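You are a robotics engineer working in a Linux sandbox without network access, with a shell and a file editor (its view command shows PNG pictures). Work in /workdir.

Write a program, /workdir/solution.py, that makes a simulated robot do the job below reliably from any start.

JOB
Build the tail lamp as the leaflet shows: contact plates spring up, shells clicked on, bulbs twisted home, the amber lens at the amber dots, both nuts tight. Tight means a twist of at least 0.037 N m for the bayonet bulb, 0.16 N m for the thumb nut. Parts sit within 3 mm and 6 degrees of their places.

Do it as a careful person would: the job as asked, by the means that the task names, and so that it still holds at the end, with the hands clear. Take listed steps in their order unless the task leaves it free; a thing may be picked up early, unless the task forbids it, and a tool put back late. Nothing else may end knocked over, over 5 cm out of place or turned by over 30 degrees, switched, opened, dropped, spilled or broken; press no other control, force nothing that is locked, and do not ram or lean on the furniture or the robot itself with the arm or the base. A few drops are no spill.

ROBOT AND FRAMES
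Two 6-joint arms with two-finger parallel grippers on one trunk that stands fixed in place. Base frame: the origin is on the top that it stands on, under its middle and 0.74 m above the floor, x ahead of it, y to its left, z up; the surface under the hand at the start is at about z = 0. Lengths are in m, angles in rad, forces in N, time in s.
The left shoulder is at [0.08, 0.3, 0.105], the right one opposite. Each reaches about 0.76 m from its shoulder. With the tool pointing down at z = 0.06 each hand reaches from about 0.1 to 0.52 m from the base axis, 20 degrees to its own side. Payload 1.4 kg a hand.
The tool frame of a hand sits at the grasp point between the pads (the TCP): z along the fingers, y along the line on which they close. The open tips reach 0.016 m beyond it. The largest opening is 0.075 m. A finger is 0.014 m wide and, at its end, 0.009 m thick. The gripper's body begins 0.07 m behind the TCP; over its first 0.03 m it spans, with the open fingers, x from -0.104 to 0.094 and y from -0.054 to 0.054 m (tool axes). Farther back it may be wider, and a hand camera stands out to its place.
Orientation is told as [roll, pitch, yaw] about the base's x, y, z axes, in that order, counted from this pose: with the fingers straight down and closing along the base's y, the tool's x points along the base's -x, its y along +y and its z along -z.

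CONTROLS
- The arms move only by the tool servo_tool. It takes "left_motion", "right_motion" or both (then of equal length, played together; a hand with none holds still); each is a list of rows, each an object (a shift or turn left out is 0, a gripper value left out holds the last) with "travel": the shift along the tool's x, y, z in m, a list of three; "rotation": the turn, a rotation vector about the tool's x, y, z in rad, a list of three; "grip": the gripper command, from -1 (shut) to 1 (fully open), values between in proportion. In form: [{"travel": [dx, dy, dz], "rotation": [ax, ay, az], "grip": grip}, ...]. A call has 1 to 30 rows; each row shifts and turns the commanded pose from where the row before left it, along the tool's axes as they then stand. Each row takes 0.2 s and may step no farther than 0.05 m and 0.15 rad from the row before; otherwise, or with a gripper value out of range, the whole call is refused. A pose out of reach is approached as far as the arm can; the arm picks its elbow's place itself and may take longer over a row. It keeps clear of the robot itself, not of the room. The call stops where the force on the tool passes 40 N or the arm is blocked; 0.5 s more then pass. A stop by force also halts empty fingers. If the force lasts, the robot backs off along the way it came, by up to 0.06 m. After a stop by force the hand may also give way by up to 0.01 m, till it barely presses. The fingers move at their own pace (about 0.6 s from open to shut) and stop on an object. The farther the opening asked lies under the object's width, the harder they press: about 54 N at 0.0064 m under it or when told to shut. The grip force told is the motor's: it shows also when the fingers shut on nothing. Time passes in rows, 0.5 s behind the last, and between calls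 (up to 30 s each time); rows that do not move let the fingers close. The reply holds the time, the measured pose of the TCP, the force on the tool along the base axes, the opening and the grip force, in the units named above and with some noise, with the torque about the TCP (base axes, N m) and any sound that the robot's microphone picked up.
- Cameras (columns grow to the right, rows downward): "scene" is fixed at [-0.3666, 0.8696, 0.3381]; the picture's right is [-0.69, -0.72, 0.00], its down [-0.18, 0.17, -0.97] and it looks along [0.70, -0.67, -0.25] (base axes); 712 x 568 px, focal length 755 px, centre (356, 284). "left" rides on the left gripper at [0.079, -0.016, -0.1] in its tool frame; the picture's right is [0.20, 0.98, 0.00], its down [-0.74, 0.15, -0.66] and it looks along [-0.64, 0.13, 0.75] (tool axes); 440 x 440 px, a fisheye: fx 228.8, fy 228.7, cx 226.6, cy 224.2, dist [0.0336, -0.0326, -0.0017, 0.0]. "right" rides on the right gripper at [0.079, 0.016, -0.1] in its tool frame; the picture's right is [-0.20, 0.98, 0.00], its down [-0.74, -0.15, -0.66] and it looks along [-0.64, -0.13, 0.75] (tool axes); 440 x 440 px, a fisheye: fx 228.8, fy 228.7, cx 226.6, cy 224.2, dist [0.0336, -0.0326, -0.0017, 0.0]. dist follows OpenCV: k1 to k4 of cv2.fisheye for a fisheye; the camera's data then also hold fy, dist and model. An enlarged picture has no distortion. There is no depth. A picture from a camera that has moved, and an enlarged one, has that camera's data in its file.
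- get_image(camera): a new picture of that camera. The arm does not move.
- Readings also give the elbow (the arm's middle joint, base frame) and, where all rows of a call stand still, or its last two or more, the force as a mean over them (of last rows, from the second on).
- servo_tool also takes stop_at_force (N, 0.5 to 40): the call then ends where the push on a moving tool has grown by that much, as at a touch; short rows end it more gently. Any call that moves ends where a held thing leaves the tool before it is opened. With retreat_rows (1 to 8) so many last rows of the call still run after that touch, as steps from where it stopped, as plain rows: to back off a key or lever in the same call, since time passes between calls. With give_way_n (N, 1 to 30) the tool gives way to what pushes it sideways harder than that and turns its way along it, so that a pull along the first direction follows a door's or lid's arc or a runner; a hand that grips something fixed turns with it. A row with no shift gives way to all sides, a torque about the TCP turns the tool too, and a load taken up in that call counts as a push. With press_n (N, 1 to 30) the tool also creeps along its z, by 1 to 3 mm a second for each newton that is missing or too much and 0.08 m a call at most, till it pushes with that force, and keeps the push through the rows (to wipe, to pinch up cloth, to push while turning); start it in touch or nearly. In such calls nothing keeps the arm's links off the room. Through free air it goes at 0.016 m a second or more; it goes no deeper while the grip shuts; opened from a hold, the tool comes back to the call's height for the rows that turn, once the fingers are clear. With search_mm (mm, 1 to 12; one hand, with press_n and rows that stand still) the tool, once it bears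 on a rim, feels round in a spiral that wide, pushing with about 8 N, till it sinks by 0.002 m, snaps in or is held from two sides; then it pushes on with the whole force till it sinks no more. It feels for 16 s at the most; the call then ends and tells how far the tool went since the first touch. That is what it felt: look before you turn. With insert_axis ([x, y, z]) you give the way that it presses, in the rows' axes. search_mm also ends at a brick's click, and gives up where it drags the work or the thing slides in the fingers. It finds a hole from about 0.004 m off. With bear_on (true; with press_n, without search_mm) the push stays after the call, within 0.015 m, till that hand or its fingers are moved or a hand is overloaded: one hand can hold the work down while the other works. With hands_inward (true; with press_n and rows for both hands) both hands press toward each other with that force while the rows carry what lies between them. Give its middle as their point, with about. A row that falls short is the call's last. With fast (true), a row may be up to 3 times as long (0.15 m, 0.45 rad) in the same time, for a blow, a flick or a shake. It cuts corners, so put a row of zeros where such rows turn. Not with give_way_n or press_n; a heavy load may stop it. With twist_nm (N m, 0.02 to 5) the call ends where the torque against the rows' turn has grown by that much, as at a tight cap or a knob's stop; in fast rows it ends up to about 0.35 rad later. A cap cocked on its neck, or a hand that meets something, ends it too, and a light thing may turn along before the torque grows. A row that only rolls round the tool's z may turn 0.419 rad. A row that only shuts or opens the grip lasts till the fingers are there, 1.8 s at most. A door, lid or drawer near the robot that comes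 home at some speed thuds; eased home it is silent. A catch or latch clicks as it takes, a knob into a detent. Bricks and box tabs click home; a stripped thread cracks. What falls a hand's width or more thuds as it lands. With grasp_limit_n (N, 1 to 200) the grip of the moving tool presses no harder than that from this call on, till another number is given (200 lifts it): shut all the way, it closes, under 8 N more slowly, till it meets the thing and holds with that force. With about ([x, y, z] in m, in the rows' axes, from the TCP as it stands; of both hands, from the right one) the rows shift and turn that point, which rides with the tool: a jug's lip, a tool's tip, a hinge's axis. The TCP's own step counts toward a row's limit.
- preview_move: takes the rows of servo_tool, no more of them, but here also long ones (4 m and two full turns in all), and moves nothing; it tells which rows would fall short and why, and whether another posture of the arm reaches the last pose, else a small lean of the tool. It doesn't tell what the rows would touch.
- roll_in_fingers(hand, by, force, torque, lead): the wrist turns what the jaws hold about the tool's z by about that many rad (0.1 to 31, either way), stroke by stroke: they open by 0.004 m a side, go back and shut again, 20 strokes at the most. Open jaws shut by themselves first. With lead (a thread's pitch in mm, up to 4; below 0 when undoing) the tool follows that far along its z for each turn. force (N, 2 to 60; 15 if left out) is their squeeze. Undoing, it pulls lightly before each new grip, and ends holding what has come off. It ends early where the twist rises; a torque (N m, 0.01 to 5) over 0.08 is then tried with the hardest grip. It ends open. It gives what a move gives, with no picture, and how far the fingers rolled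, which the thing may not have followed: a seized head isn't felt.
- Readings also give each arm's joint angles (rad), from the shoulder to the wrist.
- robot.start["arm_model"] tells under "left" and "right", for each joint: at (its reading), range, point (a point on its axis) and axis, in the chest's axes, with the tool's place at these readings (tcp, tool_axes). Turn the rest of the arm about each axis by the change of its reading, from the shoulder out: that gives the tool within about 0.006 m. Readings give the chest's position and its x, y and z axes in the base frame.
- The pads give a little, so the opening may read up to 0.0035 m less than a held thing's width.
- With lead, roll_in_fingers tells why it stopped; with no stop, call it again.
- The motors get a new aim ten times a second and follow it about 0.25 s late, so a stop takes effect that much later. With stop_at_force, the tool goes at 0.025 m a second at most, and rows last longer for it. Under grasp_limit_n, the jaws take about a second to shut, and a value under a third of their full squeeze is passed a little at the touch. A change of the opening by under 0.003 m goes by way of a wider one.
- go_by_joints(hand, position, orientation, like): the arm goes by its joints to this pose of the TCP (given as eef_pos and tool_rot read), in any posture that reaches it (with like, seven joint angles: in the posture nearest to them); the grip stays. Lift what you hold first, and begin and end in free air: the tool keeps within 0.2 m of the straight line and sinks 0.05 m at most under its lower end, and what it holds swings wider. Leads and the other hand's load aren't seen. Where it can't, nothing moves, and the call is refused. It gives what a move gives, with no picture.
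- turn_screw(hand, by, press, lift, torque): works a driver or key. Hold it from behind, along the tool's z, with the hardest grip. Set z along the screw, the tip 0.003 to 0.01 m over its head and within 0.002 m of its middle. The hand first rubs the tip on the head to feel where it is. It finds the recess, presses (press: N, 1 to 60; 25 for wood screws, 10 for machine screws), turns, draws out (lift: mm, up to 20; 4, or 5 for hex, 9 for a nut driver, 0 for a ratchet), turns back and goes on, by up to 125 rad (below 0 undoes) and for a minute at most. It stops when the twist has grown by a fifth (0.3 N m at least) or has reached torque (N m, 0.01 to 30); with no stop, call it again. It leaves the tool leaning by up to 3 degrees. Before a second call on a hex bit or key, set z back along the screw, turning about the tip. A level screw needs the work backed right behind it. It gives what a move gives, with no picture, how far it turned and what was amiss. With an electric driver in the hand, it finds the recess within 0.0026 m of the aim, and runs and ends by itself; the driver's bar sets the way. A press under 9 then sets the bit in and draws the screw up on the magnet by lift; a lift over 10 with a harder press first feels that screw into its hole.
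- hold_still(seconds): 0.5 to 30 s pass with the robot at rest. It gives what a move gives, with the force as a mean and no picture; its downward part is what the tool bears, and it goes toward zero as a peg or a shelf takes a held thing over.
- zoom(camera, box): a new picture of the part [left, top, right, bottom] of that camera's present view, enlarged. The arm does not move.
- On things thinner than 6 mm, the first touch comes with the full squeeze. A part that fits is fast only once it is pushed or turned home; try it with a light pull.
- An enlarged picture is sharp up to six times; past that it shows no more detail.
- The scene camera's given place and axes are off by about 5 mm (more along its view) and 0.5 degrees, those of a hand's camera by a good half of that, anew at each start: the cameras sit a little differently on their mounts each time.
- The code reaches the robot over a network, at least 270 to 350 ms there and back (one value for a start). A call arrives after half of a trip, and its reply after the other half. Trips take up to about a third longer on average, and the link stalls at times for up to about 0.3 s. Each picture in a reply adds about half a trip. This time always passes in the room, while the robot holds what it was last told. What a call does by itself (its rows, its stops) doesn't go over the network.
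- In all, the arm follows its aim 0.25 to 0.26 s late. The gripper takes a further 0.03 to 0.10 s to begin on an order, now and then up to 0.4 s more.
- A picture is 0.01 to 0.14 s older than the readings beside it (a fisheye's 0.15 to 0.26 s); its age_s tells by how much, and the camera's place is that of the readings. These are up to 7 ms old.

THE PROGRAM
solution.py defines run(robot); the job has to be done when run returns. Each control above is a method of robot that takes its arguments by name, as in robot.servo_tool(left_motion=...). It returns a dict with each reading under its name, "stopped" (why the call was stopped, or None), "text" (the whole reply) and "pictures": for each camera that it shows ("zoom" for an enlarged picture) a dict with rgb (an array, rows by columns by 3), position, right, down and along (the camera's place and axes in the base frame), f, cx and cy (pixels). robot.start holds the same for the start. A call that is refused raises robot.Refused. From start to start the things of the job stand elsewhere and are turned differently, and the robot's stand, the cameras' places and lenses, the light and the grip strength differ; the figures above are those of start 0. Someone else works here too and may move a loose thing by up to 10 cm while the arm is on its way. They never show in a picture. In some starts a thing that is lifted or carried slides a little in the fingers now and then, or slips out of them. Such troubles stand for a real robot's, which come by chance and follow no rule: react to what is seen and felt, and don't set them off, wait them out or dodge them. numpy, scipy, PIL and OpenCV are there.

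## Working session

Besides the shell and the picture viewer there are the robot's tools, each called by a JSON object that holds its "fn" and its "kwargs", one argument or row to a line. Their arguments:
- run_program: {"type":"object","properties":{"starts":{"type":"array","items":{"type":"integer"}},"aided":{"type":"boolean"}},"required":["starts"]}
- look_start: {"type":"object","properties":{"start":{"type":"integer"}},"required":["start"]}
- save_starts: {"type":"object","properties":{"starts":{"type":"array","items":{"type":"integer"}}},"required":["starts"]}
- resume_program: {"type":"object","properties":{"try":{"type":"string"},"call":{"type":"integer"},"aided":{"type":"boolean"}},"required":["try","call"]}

Start 0 reads:
t: 0.0
left_eef_pos: [0.3995, 0.2969, 0.1219]
left_tool_rot: [-0.009, -0.009, 0.009]
left_wrist_force: [0.3, -0.2, -0.6]
left_ft_torque: [-0.02, 0.0, 0.04]
left_grip_width: 0.075
left_gripper_force: 0.1
left_joint angles: [0.003, 0.428, 0.0, 1.314, 1.391, 1.562, 0.012]
left_elbow: [0.1894, 0.2996, 0.3458]
right_eef_pos: [0.3992, -0.2967, 0.1303]
right_tool_rot: [0.009, -0.005, -0.007]
right_wrist_force: [0.1, -0.7, -0.5]
right_ft_torque: [0.01, -0.04, 0.01]
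right_grip_width: 0.075
right_gripper_force: 0.0
right_joint angles: [0.005, 0.433, 0.0, 1.272, 1.429, 1.562, 0.012]
right_elbow: [0.1913, -0.2994, 0.3459]
chest position: [-0.0001, -0.0001, 0.105]
chest axes: [[1.0, 0.0, 0.0], [0.0, 1.0, 0.0], [0.0, 0.0, 1.0]]
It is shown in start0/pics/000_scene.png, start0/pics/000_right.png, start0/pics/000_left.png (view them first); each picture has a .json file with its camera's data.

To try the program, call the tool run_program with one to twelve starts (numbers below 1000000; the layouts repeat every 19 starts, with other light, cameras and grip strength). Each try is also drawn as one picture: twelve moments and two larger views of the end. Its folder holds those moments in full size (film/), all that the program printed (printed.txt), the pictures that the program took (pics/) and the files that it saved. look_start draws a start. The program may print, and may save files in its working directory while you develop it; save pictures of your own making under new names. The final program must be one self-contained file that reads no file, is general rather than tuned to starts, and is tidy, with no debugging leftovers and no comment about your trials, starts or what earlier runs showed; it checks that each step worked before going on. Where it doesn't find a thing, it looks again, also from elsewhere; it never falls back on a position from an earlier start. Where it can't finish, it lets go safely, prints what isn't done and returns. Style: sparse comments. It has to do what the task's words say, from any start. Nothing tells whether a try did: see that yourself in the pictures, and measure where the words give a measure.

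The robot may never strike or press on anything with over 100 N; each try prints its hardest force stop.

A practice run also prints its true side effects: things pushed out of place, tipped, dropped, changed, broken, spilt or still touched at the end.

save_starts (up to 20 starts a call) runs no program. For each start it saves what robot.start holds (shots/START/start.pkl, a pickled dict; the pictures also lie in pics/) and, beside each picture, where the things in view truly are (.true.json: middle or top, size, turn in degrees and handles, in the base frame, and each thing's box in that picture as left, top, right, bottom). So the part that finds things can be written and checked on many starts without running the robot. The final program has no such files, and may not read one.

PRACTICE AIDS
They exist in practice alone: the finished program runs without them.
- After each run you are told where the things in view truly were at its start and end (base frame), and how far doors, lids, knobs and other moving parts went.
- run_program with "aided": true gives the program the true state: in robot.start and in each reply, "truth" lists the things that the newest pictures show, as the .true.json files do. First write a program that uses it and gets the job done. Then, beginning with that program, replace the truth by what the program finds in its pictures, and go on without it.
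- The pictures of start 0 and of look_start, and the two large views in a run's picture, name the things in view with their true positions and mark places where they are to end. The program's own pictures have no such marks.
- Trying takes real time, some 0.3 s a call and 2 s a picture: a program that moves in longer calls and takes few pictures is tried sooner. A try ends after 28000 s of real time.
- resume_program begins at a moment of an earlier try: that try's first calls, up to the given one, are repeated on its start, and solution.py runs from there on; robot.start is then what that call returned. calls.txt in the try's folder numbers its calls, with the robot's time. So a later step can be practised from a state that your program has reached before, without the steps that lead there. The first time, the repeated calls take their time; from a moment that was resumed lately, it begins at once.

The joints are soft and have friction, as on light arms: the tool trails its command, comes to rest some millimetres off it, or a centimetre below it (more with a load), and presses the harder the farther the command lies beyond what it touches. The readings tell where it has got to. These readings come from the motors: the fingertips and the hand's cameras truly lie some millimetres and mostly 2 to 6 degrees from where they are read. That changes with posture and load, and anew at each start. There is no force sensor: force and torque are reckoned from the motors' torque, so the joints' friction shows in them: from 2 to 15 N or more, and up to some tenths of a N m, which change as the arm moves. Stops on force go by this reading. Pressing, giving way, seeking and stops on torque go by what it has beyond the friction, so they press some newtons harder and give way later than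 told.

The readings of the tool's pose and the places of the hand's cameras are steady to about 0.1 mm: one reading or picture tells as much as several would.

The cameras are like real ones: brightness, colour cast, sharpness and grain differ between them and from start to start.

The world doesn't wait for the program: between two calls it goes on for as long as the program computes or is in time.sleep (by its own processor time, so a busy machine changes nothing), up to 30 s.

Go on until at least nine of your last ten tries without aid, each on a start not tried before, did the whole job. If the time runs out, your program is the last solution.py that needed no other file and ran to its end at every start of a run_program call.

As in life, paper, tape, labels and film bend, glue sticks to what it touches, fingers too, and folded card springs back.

```bash
cd /workdir; ls -laR . | head -50; cat start0/pics/*.json; nproc; free -g; python3 -V
```

```text
.:
total 16
drwxr-xr-x  4 agent agent 4096 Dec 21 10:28 .
drwxr-xr-x 22 root  root  4096 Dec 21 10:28 ..
drwxr-xr-x  2 agent agent 4096 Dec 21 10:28 pics
drwxr-xr-x  3 agent agent 4096 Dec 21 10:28 start0

./pics:
total 8
drwxr-xr-x 2 agent agent 4096 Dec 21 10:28 .
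drwxr-xr-x 4 agent agent 4096 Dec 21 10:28 ..

./start0:
total 12
drwxr-xr-x 3 agent agent 4096 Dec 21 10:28 .
drwxr-xr-x 4 agent agent 4096 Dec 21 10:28 ..
drwxr-xr-x 2 agent agent 4096 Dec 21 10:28 pics

./start0/pics:
total 1000
drwxr-xr-x 2 agent agent   4096 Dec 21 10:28 .
drwxr-xr-x 3 agent agent   4096 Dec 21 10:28 ..
-rw-r--r-- 1 agent agent    273 Jan  1  1970 000_left.json
-rw-r--r-- 1 agent agent 246941 Jan  1  1970 000_left.png
-rw-r--r-- 1 agent agent    274 Jan  1  1970 000_right.json
-rw-r--r-- 1 agent agent 218372 Jan  1  1970 000_right.png
-rw-r--r-- 1 agent agent    200 Jan  1  1970 000_scene.json
-rw-r--r-- 1 agent agent 531296 Jan  1  1970 000_scene.png
{"position": [0.3198, 0.2805, 0.2211], "right": [-0.2118, 0.9773, -0.0111], "down": [0.7322, 0.1661, 0.6605], "along": [0.6473, 0.1317, -0.7508], "f": 228.8, "cx": 226.6, "cy": 224.2, "fy": 228.7, "dist": [0.0336, -0.0326, -0.0017, 0.0], "model": "fisheye", "age_s": 0.172}{"position": [0.3204, -0.2798, 0.2297], "right": [0.2088, 0.9779, 0.0083], "down": [0.7348, -0.1625, 0.6586], "along": [0.6455, -0.1313, -0.7524], "f": 228.8, "cx": 226.6, "cy": 224.2, "fy": 228.7, "dist": [0.0336, -0.0326, -0.0017, 0.0], "model": "fisheye", "age_s": 0.246}{"position": [-0.3666, 0.8696, 0.3381], "right": [-0.6892, -0.7246, 0.0], "down": [-0.1776, 0.1689, -0.9695], "along": [0.7025, -0.6681, -0.2451], "f": 754.8, "cx": 356.0, "cy": 284.0, "age_s": 0.041}2
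               total        used        free      shared  buff/cache   available
Mem:               3           0           3           0           0           3
Swap:              0           0           0
Python 3.13.15
```

View /workdir/start0/pics/000_scene.png

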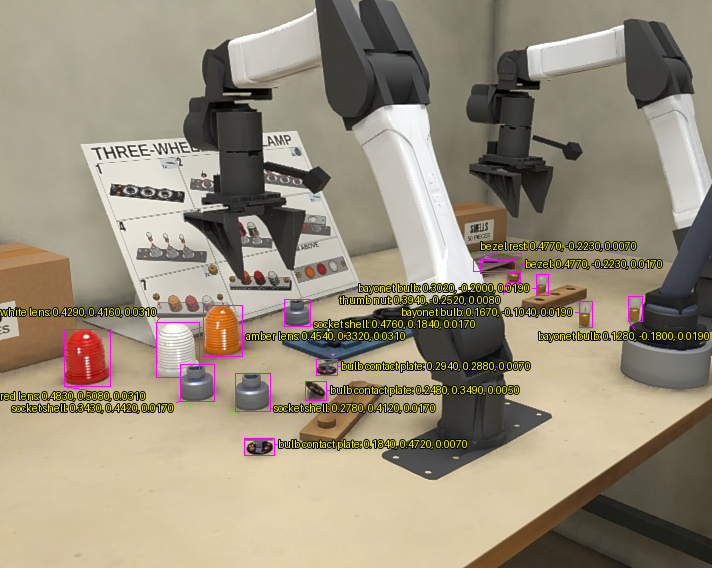

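View /workdir/start0/pics/000_right.png

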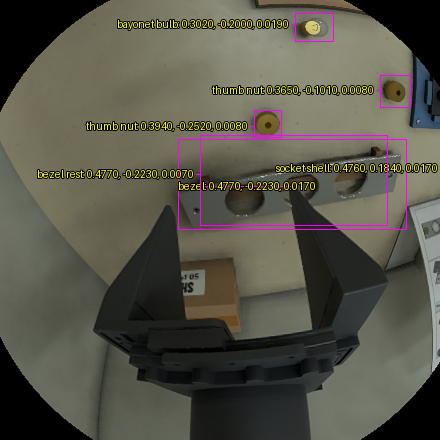

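View /workdir/start0/pics/000_left.png

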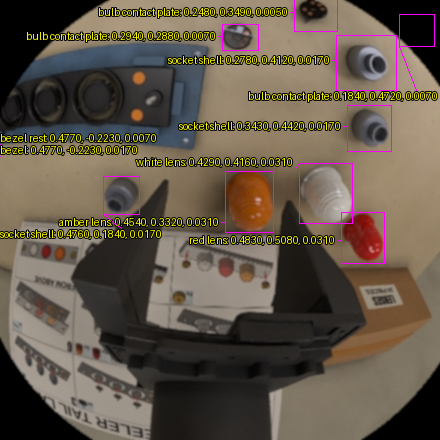

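{"fn": "save_starts", "kwargs": {
  "starts": [0,1,2,3,4,5,6,7,8,9,10,11,12,13,14,15,16,17,18]
}}

```text
shots/0: start.pkl, pics/000_scene.true.json, pics/000_right.true.json, pics/000_left.true.json
shots/1: start.pkl, pics/000_scene.true.json, pics/000_right.true.json, pics/000_left.true.json
shots/2: start.pkl, pics/000_scene.true.json, pics/000_right.true.json, pics/000_left.true.json
shots/3: start.pkl, pics/000_scene.true.json, pics/000_right.true.json, pics/000_left.true.json
shots/4: start.pkl, pics/000_scene.true.json, pics/000_right.true.json, pics/000_left.true.json
shots/5: start.pkl, pics/000_scene.true.json, pics/000_right.true.json, pics/000_left.true.json
shots/6: start.pkl, pics/000_scene.true.json, pics/000_right.true.json, pics/000_left.true.json
shots/7: start.pkl, pics/000_scene.true.json, pics/000_right.true.json, pics/000_left.true.json
shots/8: start.pkl, pics/000_scene.true.json, pics/000_right.true.json, pics/000_left.true.json
shots/9: start.pkl, pics/000_scene.true.json, pics/000_right.true.json, pics/000_left.true.json
shots/10: start.pkl, pics/000_scene.true.json, pics/000_right.true.json, pics/000_left.true.json
shots/11: start.pkl, pics/000_scene.true.json, pics/000_right.true.json, pics/000_left.true.json
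shots/12: start.pkl, pics/000_scene.true.json, pics/000_right.true.json, pics/000_left.true.json
shots/13: start.pkl, pics/000_scene.true.json, pics/000_right.true.json, pics/000_left.true.json
shots/14: start.pkl, pics/000_scene.true.json, pics/000_right.true.json, pics/000_left.true.json
shots/15: start.pkl, pics/000_scene.true.json, pics/000_right.true.json, pics/000_left.true.json
shots/16: start.pkl, pics/000_scene.true.json, pics/000_right.true.json, pics/000_left.true.json
shots/17: start.pkl, pics/000_scene.true.json, pics/000_right.true.json, pics/000_left.true.json
shots/18: start.pkl, pics/000_scene.true.json, pics/000_right.true.json, pics/000_left.true.json
```

```bash
cd /workdir; ls -R shots/0; cat shots/0/pics/000_scene.true.json; echo; cat shots/0/pics/000_left.true.json; echo; cat shots/0/pics/000_right.true.json; python3 -c "
import pickle
s=pickle.load(open('shots/0/start.pkl','rb'))
for k,v in s.items():
    if k=='pictures':
        for c,p in v.items(): print(c,{a:(b if a!='rgb' else b.shape) for a,b in p.items()})
    else: print(k,':',v)
"; pip list 2>/dev/null
```

```text
shots/0:
pics
start.pkl

shots/0/pics:
000_left.json
000_left.png
000_left.true.json
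000_right.json
000_right.png
000_right.true.json
000_scene.json
000_scene.png
000_scene.true.json
{"time_s": 0.0, "things": [{"name": "bulb contact plate", "centre": [0.184, 0.472, 0.007], "size": [0.027, 0.028, 0.014], "yaw": -44.0, "tilt": 0, "foot_top_z": [0.0, 0.014], "box": [244, 438, 274, 455]}, {"name": "bulb contact plate", "centre": [0.248, 0.349, 0.005], "size": [0.027, 0.028, 0.014], "yaw": -129.0, "tilt": 146, "foot_top_z": [-0.008, 0.018], "box": [305, 381, 326, 400]}, {"name": "bulb contact plate", "centre": [0.294, 0.288, 0.007], "size": [0.027, 0.028, 0.014], "yaw": -5.0, "tilt": 0, "foot_top_z": [0.0, 0.014], "box": [316, 359, 337, 375]}, {"name": "amber lens", "centre": [0.454, 0.332, 0.031], "size": [0.052, 0.052, 0.061], "yaw": -6.0, "tilt": 0, "foot_top_z": [0.0, 0.061], "box": [203, 305, 242, 356]}, {"name": "red lens", "centre": [0.483, 0.508, 0.031], "size": [0.052, 0.052, 0.061], "yaw": -117.0, "tilt": 0, "foot_top_z": [0.0, 0.061], "box": [64, 329, 110, 386]}, {"name": "white lens", "centre": [0.429, 0.416, 0.031], "size": [0.052, 0.052, 0.061], "yaw": 76.0, "tilt": 0, "foot_top_z": [0.0, 0.061], "box": [156, 322, 199, 377]}, {"name": "bezel", "centre": [0.477, -0.223, 0.017], "size": [0.276, 0.058, 0.005], "yaw": -88.0, "tilt": 0, "foot_top_z": [0.014, 0.019], "box": [473, 253, 521, 271]}, {"name": "socket shell", "centre": [0.278, 0.412, 0.017], "size": [0.038, 0.038, 0.033], "yaw": 23.0, "tilt": 0, "foot_top_z": [0.0, 0.033], "box": [235, 373, 270, 411]}, {"name": "bayonet bulb", "centre": [0.167, -0.104, 0.019], "size": [0.019, 0.019, 0.037], "yaw": -55.0, "tilt": 0, "foot_top_z": [0.0, 0.037], "box": [579, 301, 592, 327]}, {"name": "socket shell", "centre": [0.343, 0.442, 0.017], "size": [0.038, 0.038, 0.033], "yaw": -81.0, "tilt": 0, "foot_top_z":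 [0.0, 0.033], "box": [180, 364, 214, 401]}, {"name": "bayonet bulb", "centre": [0.128, -0.18, 0.019], "size": [0.019, 0.019, 0.037], "yaw": -162.0, "tilt": 0, "foot_top_z": [0.0, 0.037], "box": [628, 296, 642, 321]}, {"name": "socket shell", "centre": [0.476, 0.184, 0.017], "size": [0.038, 0.038, 0.033], "yaw": 81.0, "tilt": 0, "foot_top_z": [0.0, 0.033], "box": [284, 299, 310, 326]}, {"name": "bayonet bulb", "centre": [0.302, -0.2, 0.019], "size": [0.019, 0.019, 0.037], "yaw": -12.0, "tilt": 0, "foot_top_z": [0.0, 0.037], "box": [536, 274, 548, 295]}, {"name": "thumb nut", "centre": [0.365, -0.101, 0.008], "size": [0.024, 0.024, 0.015], "yaw": 166.0, "tilt": 0, "foot_top_z": [0.0, 0.015]}, {"name": "thumb nut", "centre": [0.394, -0.252, 0.008], "size": [0.024, 0.024, 0.015], "yaw": 85.0, "tilt": 0, "foot_top_z": [0.0, 0.015], "box": [507, 272, 520, 282]}, {"name": "bezel rest", "centre": [0.477, -0.223, 0.007], "size": [0.22, 0.068, 0.014], "yaw": -88.0, "tilt": 0, "foot_top_z": [0.0, 0.014], "box": [480, 260, 515, 273]}]}
{"time_s": 0.0, "things": [{"name": "bulb contact plate", "centre": [0.184, 0.472, 0.007], "size": [0.027, 0.028, 0.014], "yaw": -44.0, "tilt": 0, "foot_top_z": [0.0, 0.014], "box": [399, 14, 434, 46]}, {"name": "bulb contact plate", "centre": [0.248, 0.349, 0.005], "size": [0.027, 0.028, 0.014], "yaw": -129.0, "tilt": 146, "foot_top_z": [-0.008, 0.018], "box": [294, -4, 337, 31]}, {"name": "bulb contact plate", "centre": [0.294, 0.288, 0.007], "size": [0.027, 0.028, 0.014], "yaw": -5.0, "tilt": 0, "foot_top_z": [0.0, 0.014], "box": [222, 24, 258, 50]}, {"name": "amber lens", "centre": [0.454, 0.332, 0.031], "size": [0.052, 0.052, 0.061], "yaw": -6.0, "tilt": 0, "foot_top_z": [0.0, 0.061], "box": [225, 171, 273, 232]}, {"name": "red lens", "centre":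 [0.483, 0.508, 0.031], "size": [0.052, 0.052, 0.061], "yaw": -117.0, "tilt": 0, "foot_top_z": [0.0, 0.061], "box": [341, 212, 384, 263]}, {"name": "white lens", "centre": [0.429, 0.416, 0.031], "size": [0.052, 0.052, 0.061], "yaw": 76.0, "tilt": 0, "foot_top_z": [0.0, 0.061], "box": [299, 163, 352, 223]}, {"name": "bezel", "centre": [0.477, -0.223, 0.017], "size": [0.276, 0.058, 0.005], "yaw": -88.0, "tilt": 0, "foot_top_z": [0.014, 0.019], "box": [-29, 159, -5, 201]}, {"name": "socket shell", "centre": [0.278, 0.412, 0.017], "size": [0.038, 0.038, 0.033], "yaw": 23.0, "tilt": 0, "foot_top_z": [0.0, 0.033], "box": [336, 35, 396, 90]}, {"name": "bayonet bulb", "centre": [0.167, -0.104, 0.019], "size": [0.019, 0.019, 0.037], "yaw": -55.0, "tilt": 0, "foot_top_z": [0.0, 0.037]}, {"name": "socket shell", "centre": [0.343, 0.442, 0.017], "size": [0.038, 0.038, 0.033], "yaw": -81.0, "tilt": 0, "foot_top_z": [0.0, 0.033], "box": [347, 105, 391, 151]}, {"name": "bayonet bulb", "centre": [0.128, -0.18, 0.019], "size": [0.019, 0.019, 0.037], "yaw": -162.0, "tilt": 0, "foot_top_z": [0.0, 0.037]}, {"name": "socket shell", "centre": [0.476, 0.184, 0.017], "size": [0.038, 0.038, 0.033], "yaw": 81.0, "tilt": 0, "foot_top_z": [0.0, 0.033], "box": [103, 176, 139, 214]}, {"name": "bayonet bulb", "centre": [0.302, -0.2, 0.019], "size": [0.019, 0.019, 0.037], "yaw": -12.0, "tilt": 0, "foot_top_z": [0.0, 0.037]}, {"name": "thumb nut", "centre": [0.365, -0.101, 0.008], "size": [0.024, 0.024, 0.015], "yaw": 166.0, "tilt": 0, "foot_top_z": [0.0, 0.015]}, {"name": "thumb nut", "centre": [0.394, -0.252, 0.008], "size": [0.024, 0.024, 0.015], "yaw": 85.0, "tilt": 0, "foot_top_z": [0.0, 0.015]}, {"name": "bezel rest", "centre": [0.477, -0.223, 0.007], "size": [0.22, 0.068, 0.014], "yaw": -88.0, "tilt":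 0, "foot_top_z": [0.0, 0.014], "box": [-28, 155, -10, 201]}]}
{"time_s": 0.0, "things": [{"name": "bulb contact plate", "centre": [0.184, 0.472, 0.007], "size": [0.027, 0.028, 0.014], "yaw": -44.0, "tilt": 0, "foot_top_z": [0.0, 0.014]}, {"name": "bulb contact plate", "centre": [0.248, 0.349, 0.005], "size": [0.027, 0.028, 0.014], "yaw": -129.0, "tilt": 146, "foot_top_z": [-0.008, 0.018]}, {"name": "bulb contact plate", "centre": [0.294, 0.288, 0.007], "size": [0.027, 0.028, 0.014], "yaw": -5.0, "tilt": 0, "foot_top_z": [0.0, 0.014]}, {"name": "amber lens", "centre": [0.454, 0.332, 0.031], "size": [0.052, 0.052, 0.061], "yaw": -6.0, "tilt": 0, "foot_top_z": [0.0, 0.061]}, {"name": "red lens", "centre": [0.483, 0.508, 0.031], "size": [0.052, 0.052, 0.061], "yaw": -117.0, "tilt": 0, "foot_top_z": [0.0, 0.061]}, {"name": "white lens", "centre": [0.429, 0.416, 0.031], "size": [0.052, 0.052, 0.061], "yaw": 76.0, "tilt": 0, "foot_top_z": [0.0, 0.061]}, {"name": "bezel", "centre": [0.477, -0.223, 0.017], "size": [0.276, 0.058, 0.005], "yaw": -88.0, "tilt": 0, "foot_top_z": [0.014, 0.019], "box": [178, 139, 406, 229]}, {"name": "socket shell", "centre": [0.278, 0.412, 0.017], "size": [0.038, 0.038, 0.033], "yaw": 23.0, "tilt": 0, "foot_top_z": [0.0, 0.033]}, {"name": "bayonet bulb", "centre": [0.167, -0.104, 0.019], "size": [0.019, 0.019, 0.037], "yaw": -55.0, "tilt": 0, "foot_top_z": [0.0, 0.037]}, {"name": "socket shell", "centre": [0.343, 0.442, 0.017], "size": [0.038, 0.038, 0.033], "yaw": -81.0, "tilt": 0, "foot_top_z": [0.0, 0.033]}, {"name": "bayonet bulb", "centre": [0.128, -0.18, 0.019], "size": [0.019, 0.019, 0.037], "yaw": -162.0, "tilt": 0, "foot_top_z": [0.0, 0.037]}, {"name": "socket shell", "centre": [0.476, 0.184, 0.017], "size": [0.038, 0.038, 0.033], "yaw": 81.0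, "tilt": 0, "foot_top_z": [0.0, 0.033], "box": [474, 159, 479, 172]}, {"name": "bayonet bulb", "centre": [0.302, -0.2, 0.019], "size": [0.019, 0.019, 0.037], "yaw": -12.0, "tilt": 0, "foot_top_z": [0.0, 0.037], "box": [295, 13, 333, 41]}, {"name": "thumb nut", "centre": [0.365, -0.101, 0.008], "size": [0.024, 0.024, 0.015], "yaw": 166.0, "tilt": 0, "foot_top_z": [0.0, 0.015], "box": [380, 75, 410, 107]}, {"name": "thumb nut", "centre": [0.394, -0.252, 0.008], "size": [0.024, 0.024, 0.015], "yaw": 85.0, "tilt": 0, "foot_top_z": [0.0, 0.015], "box": [254, 110, 281, 137]}, {"name": "bezel rest", "centre": [0.477, -0.223, 0.007], "size": [0.22, 0.068, 0.014], "yaw": -88.0, "tilt": 0, "foot_top_z": [0.0, 0.014], "box": [200, 135, 387, 225]}]}stopped : None
text : t: 0.0
left_eef_pos: [0.3995, 0.2969, 0.1219]
left_tool_rot: [-0.009, -0.009, 0.009]
left_wrist_force: [0.3, -0.2, -0.6]
left_ft_torque: [-0.02, 0.0, 0.04]
left_grip_width: 0.075
left_gripper_force: 0.1
left_joint angles: [0.003, 0.428, 0.0, 1.314, 1.391, 1.562, 0.012]
left_elbow: [0.1894, 0.2996, 0.3458]
right_eef_pos: [0.3992, -0.2967, 0.1303]
right_tool_rot: [0.009, -0.005, -0.007]
right_wrist_force: [0.1, -0.7, -0.5]
right_ft_torque: [0.01, -0.04, 0.01]
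right_grip_width: 0.075
right_gripper_force: 0.0
right_joint angles: [0.005, 0.433, 0.0, 1.272, 1.429, 1.562, 0.012]
right_elbow: [0.1913, -0.2994, 0.3459]
chest position: [-0.0001, -0.0001, 0.105]
chest axes: [[1.0, 0.0, 0.0], [0.0, 1.0, 0.0], [0.0, 0.0, 1.0]]
t : 0.0
left_eef_pos : [0.3995, 0.2969, 0.1219]
left_tool_rot : [-0.009, -0.009, 0.009]
left_wrist_force : [0.3, -0.2, -0.6]
left_ft_torque : [-0.02, 0.0, 0.04]
left_grip_width : 0.075
left_gripper_force : 0.1
left_joint angles : [0.003, 0.428, 0.0, 1.314, 1.391, 1.562, 0.012]
left_elbow : [0.1894, 0.2996, 0.3458]
right_eef_pos : [0.3992, -0.2967, 0.1303]
right_tool_rot : [0.009, -0.005, -0.007]
right_wrist_force : [0.1, -0.7, -0.5]
right_ft_torque : [0.01, -0.04, 0.01]
right_grip_width : 0.075
right_gripper_force : 0.0
right_joint angles : [0.005, 0.433, 0.0, 1.272, 1.429, 1.562, 0.012]
right_elbow : [0.1913, -0.2994, 0.3459]
chest position : [-0.0001, -0.0001, 0.105]
chest axes : [[1.0, 0.0, 0.0], [0.0, 1.0, 0.0], [0.0, 0.0, 1.0]]
scene {'position': array([-0.3666,  0.8696,  0.3381]), 'right': array([-0.6892, -0.7246,  0.    ]), 'down': array([-0.1776,  0.1689, -0.9695]), 'along': array([ 0.7025, -0.6681, -0.2451]), 'f': 754.8, 'cx': 356.0, 'cy': 284.0, 'age_s': 0.041, 'rgb': (568, 712, 3)}
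right {'position': array([ 0.3204, -0.2798,  0.2297]), 'right': array([0.2088, 0.9779, 0.0083]), 'down': array([ 0.7348, -0.1625,  0.6586]), 'along': array([ 0.6455, -0.1313, -0.7524]), 'f': 228.8, 'cx': 226.6, 'cy': 224.2, 'fy': 228.7, 'dist': array([ 0.0336, -0.0326, -0.0017,  0.    ]), 'model': 'fisheye', 'age_s': 0.246, 'rgb': (440, 440, 3)}
left {'position': array([0.3198, 0.2805, 0.2211]), 'right': array([-0.2118,  0.9773, -0.0111]), 'down': array([0.7322, 0.1661, 0.6605]), 'along': array([ 0.6473,  0.1317, -0.7508]), 'f': 228.8, 'cx': 226.6, 'cy': 224.2, 'fy': 228.7, 'dist': array([ 0.0336, -0.0326, -0.0017,  0.    ]), 'model': 'fisheye', 'age_s': 0.172, 'rgb': (440, 440, 3)}
arm_model : {'left': {'at': [0.00332, 0.42813, 0.0, 1.31406, 1.39068, 1.56172, 0.01152], 'range': [[-2.58309, 3.01942], [-1.53589, 2.05949], [0.0, 0.0], [0.03491, 3.05433], [-1.53589, 1.53589], [0.03491, 3.10669], [-2.05949, 2.05949]], 'point': [[0.06, 0.3, -0.0409], [0.08, 0.2999, 0.0], [0.08, 0.2999, 0.0], [0.1896, 0.2995, 0.2402], [0.4412, 0.2987, 0.2576], [0.4814, 0.2986, 0.1839], [0.4422, 0.2984, 0.1483]], 'axis': [[0.0, 0.0, -1.0], [0.0033, 1.0, 0.0], [0.0, 0.0, 0.0], [0.0033, 1.0, 0.0], [0.0033, 1.0, 0.0], [1.0, -0.0033, 0.0088], [-0.0088, 0.0091, 0.9999]], 'slides': [False, False, False, False, False, False, False], 'tcp': [0.3994, 0.2968, 0.0169], 'tool_axes': [[-0.9999, -0.0082, -0.0087], [-0.0082, 0.9999, -0.0092], [0.0088, -0.0091, -0.9999]]}, 'right': {'at': [0.00471, 0.43337, 0.0, 1.27322, 1.42925, 1.56277, 0.01169], 'range': [[-2.58309, 3.01942], [-1.53589, 2.05949], [0.0, 0.0], [0.03491, 3.05433], [-1.53589, 1.53589], [0.03491, 3.10669], [-2.05949, 2.05949]], 'point': [[0.06, -0.3, -0.0409], [0.08, -0.2999, 0.0], [0.08, -0.2999, 0.0], [0.1908, -0.2994, 0.2396], [0.4417, -0.2982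, 0.2659], [0.4816, -0.298, 0.1922], [0.4424, -0.2979, 0.1567]], 'axis': [[0.0, 0.0, 1.0], [-0.0046, 1.0, 0.0], [0.0, 0.0, 0.0], [-0.0046, 1.0, 0.0], [-0.0046, 1.0, 0.0], [-1.0, -0.0046, -0.0059], [0.0059, 0.0081, -1.0]], 'slides': [False, False, False, False, False, False, False], 'tcp': [0.3991, -0.2966, 0.0254], 'tool_axes': [[-1.0, 0.007, -0.0058], [0.0069, 0.9999, 0.0081], [0.0059, 0.0081, -1.0]]}}
```

```bash
cd /workdir; python3 -c "
from PIL import Image
ims=[Image.open(f'shots/{i}/pics/000_scene.png') for i in range(19)]
print([i.size for i in ims])
for k in range(0,19,6):
    W=Image.new('RGB',(712*3,568*2))
    for j,im in enumerate(ims[k:k+6]): W.paste(im,((j%3)*712,(j//3)*568))
    W.save(f'/tmp/sc{k}.png')
ims=[(Image.open(f'shots/{i}/pics/000_left.png'),Image.open(f'shots/{i}/pics/000_right.png')) for i in range(19)]
print([i[0].size for i in ims])
for k in range(0,19,6):
    W=Image.new('RGB',(440*4,440*3))
    for j,im in enumerate(ims[k:k+6]):
        W.paste(im[0].rotate(180),((j%2)*880,(j//2)*440));W.paste(im[1].rotate(180),((j%2)*880+440,(j//2)*440))
    W.save(f'/tmp/hc{k}.png')
"; python3 -c "import cv2,scipy,numpy;print(cv2.__version__,scipy.__version__,numpy.__version__)"; python3 -c "import matplotlib"; python3 -c "import mujoco"; python3 -c "import torch"; python3 -c "import sklearn"; which gcc g++ cc
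```

```text
[(712, 568), (712, 568), (712, 568), (712, 568), (712, 568), (712, 568), (712, 568), (712, 568), (712, 568), (712, 568), (712, 568), (712, 568), (712, 568), (712, 568), (712, 568), (712, 568), (712, 568), (712, 568), (712, 568)]
[(440, 440), (440, 440), (440, 440), (440, 440), (440, 440), (440, 440), (440, 440), (440, 440), (440, 440), (440, 440), (440, 440), (440, 440), (440, 440), (440, 440), (440, 440), (440, 440), (440, 440), (440, 440), (440, 440)]
4.12.0 1.16.1 2.3.5Traceback (most recent call last):
  File "<string>", line 1, in <module>
    import matplotlib
ModuleNotFoundError: No module named 'matplotlib'
Traceback (most recent call last):
  File "<string>", line 1, in <module>
    import torch
ModuleNotFoundError: No module named 'torch'
Traceback (most recent call last):
  File "<string>", line 1, in <module>
    import sklearn
ModuleNotFoundError: No module named 'sklearn'
which: no gcc in (/usr/local/sbin:/usr/local/bin:/usr/sbin:/usr/bin:/sbin:/bin)
which: no g++ in (/usr/local/sbin:/usr/local/bin:/usr/sbin:/usr/bin:/sbin:/bin)
which: no cc in (/usr/local/sbin:/usr/local/bin:/usr/sbin:/usr/bin:/sbin:/bin)
```

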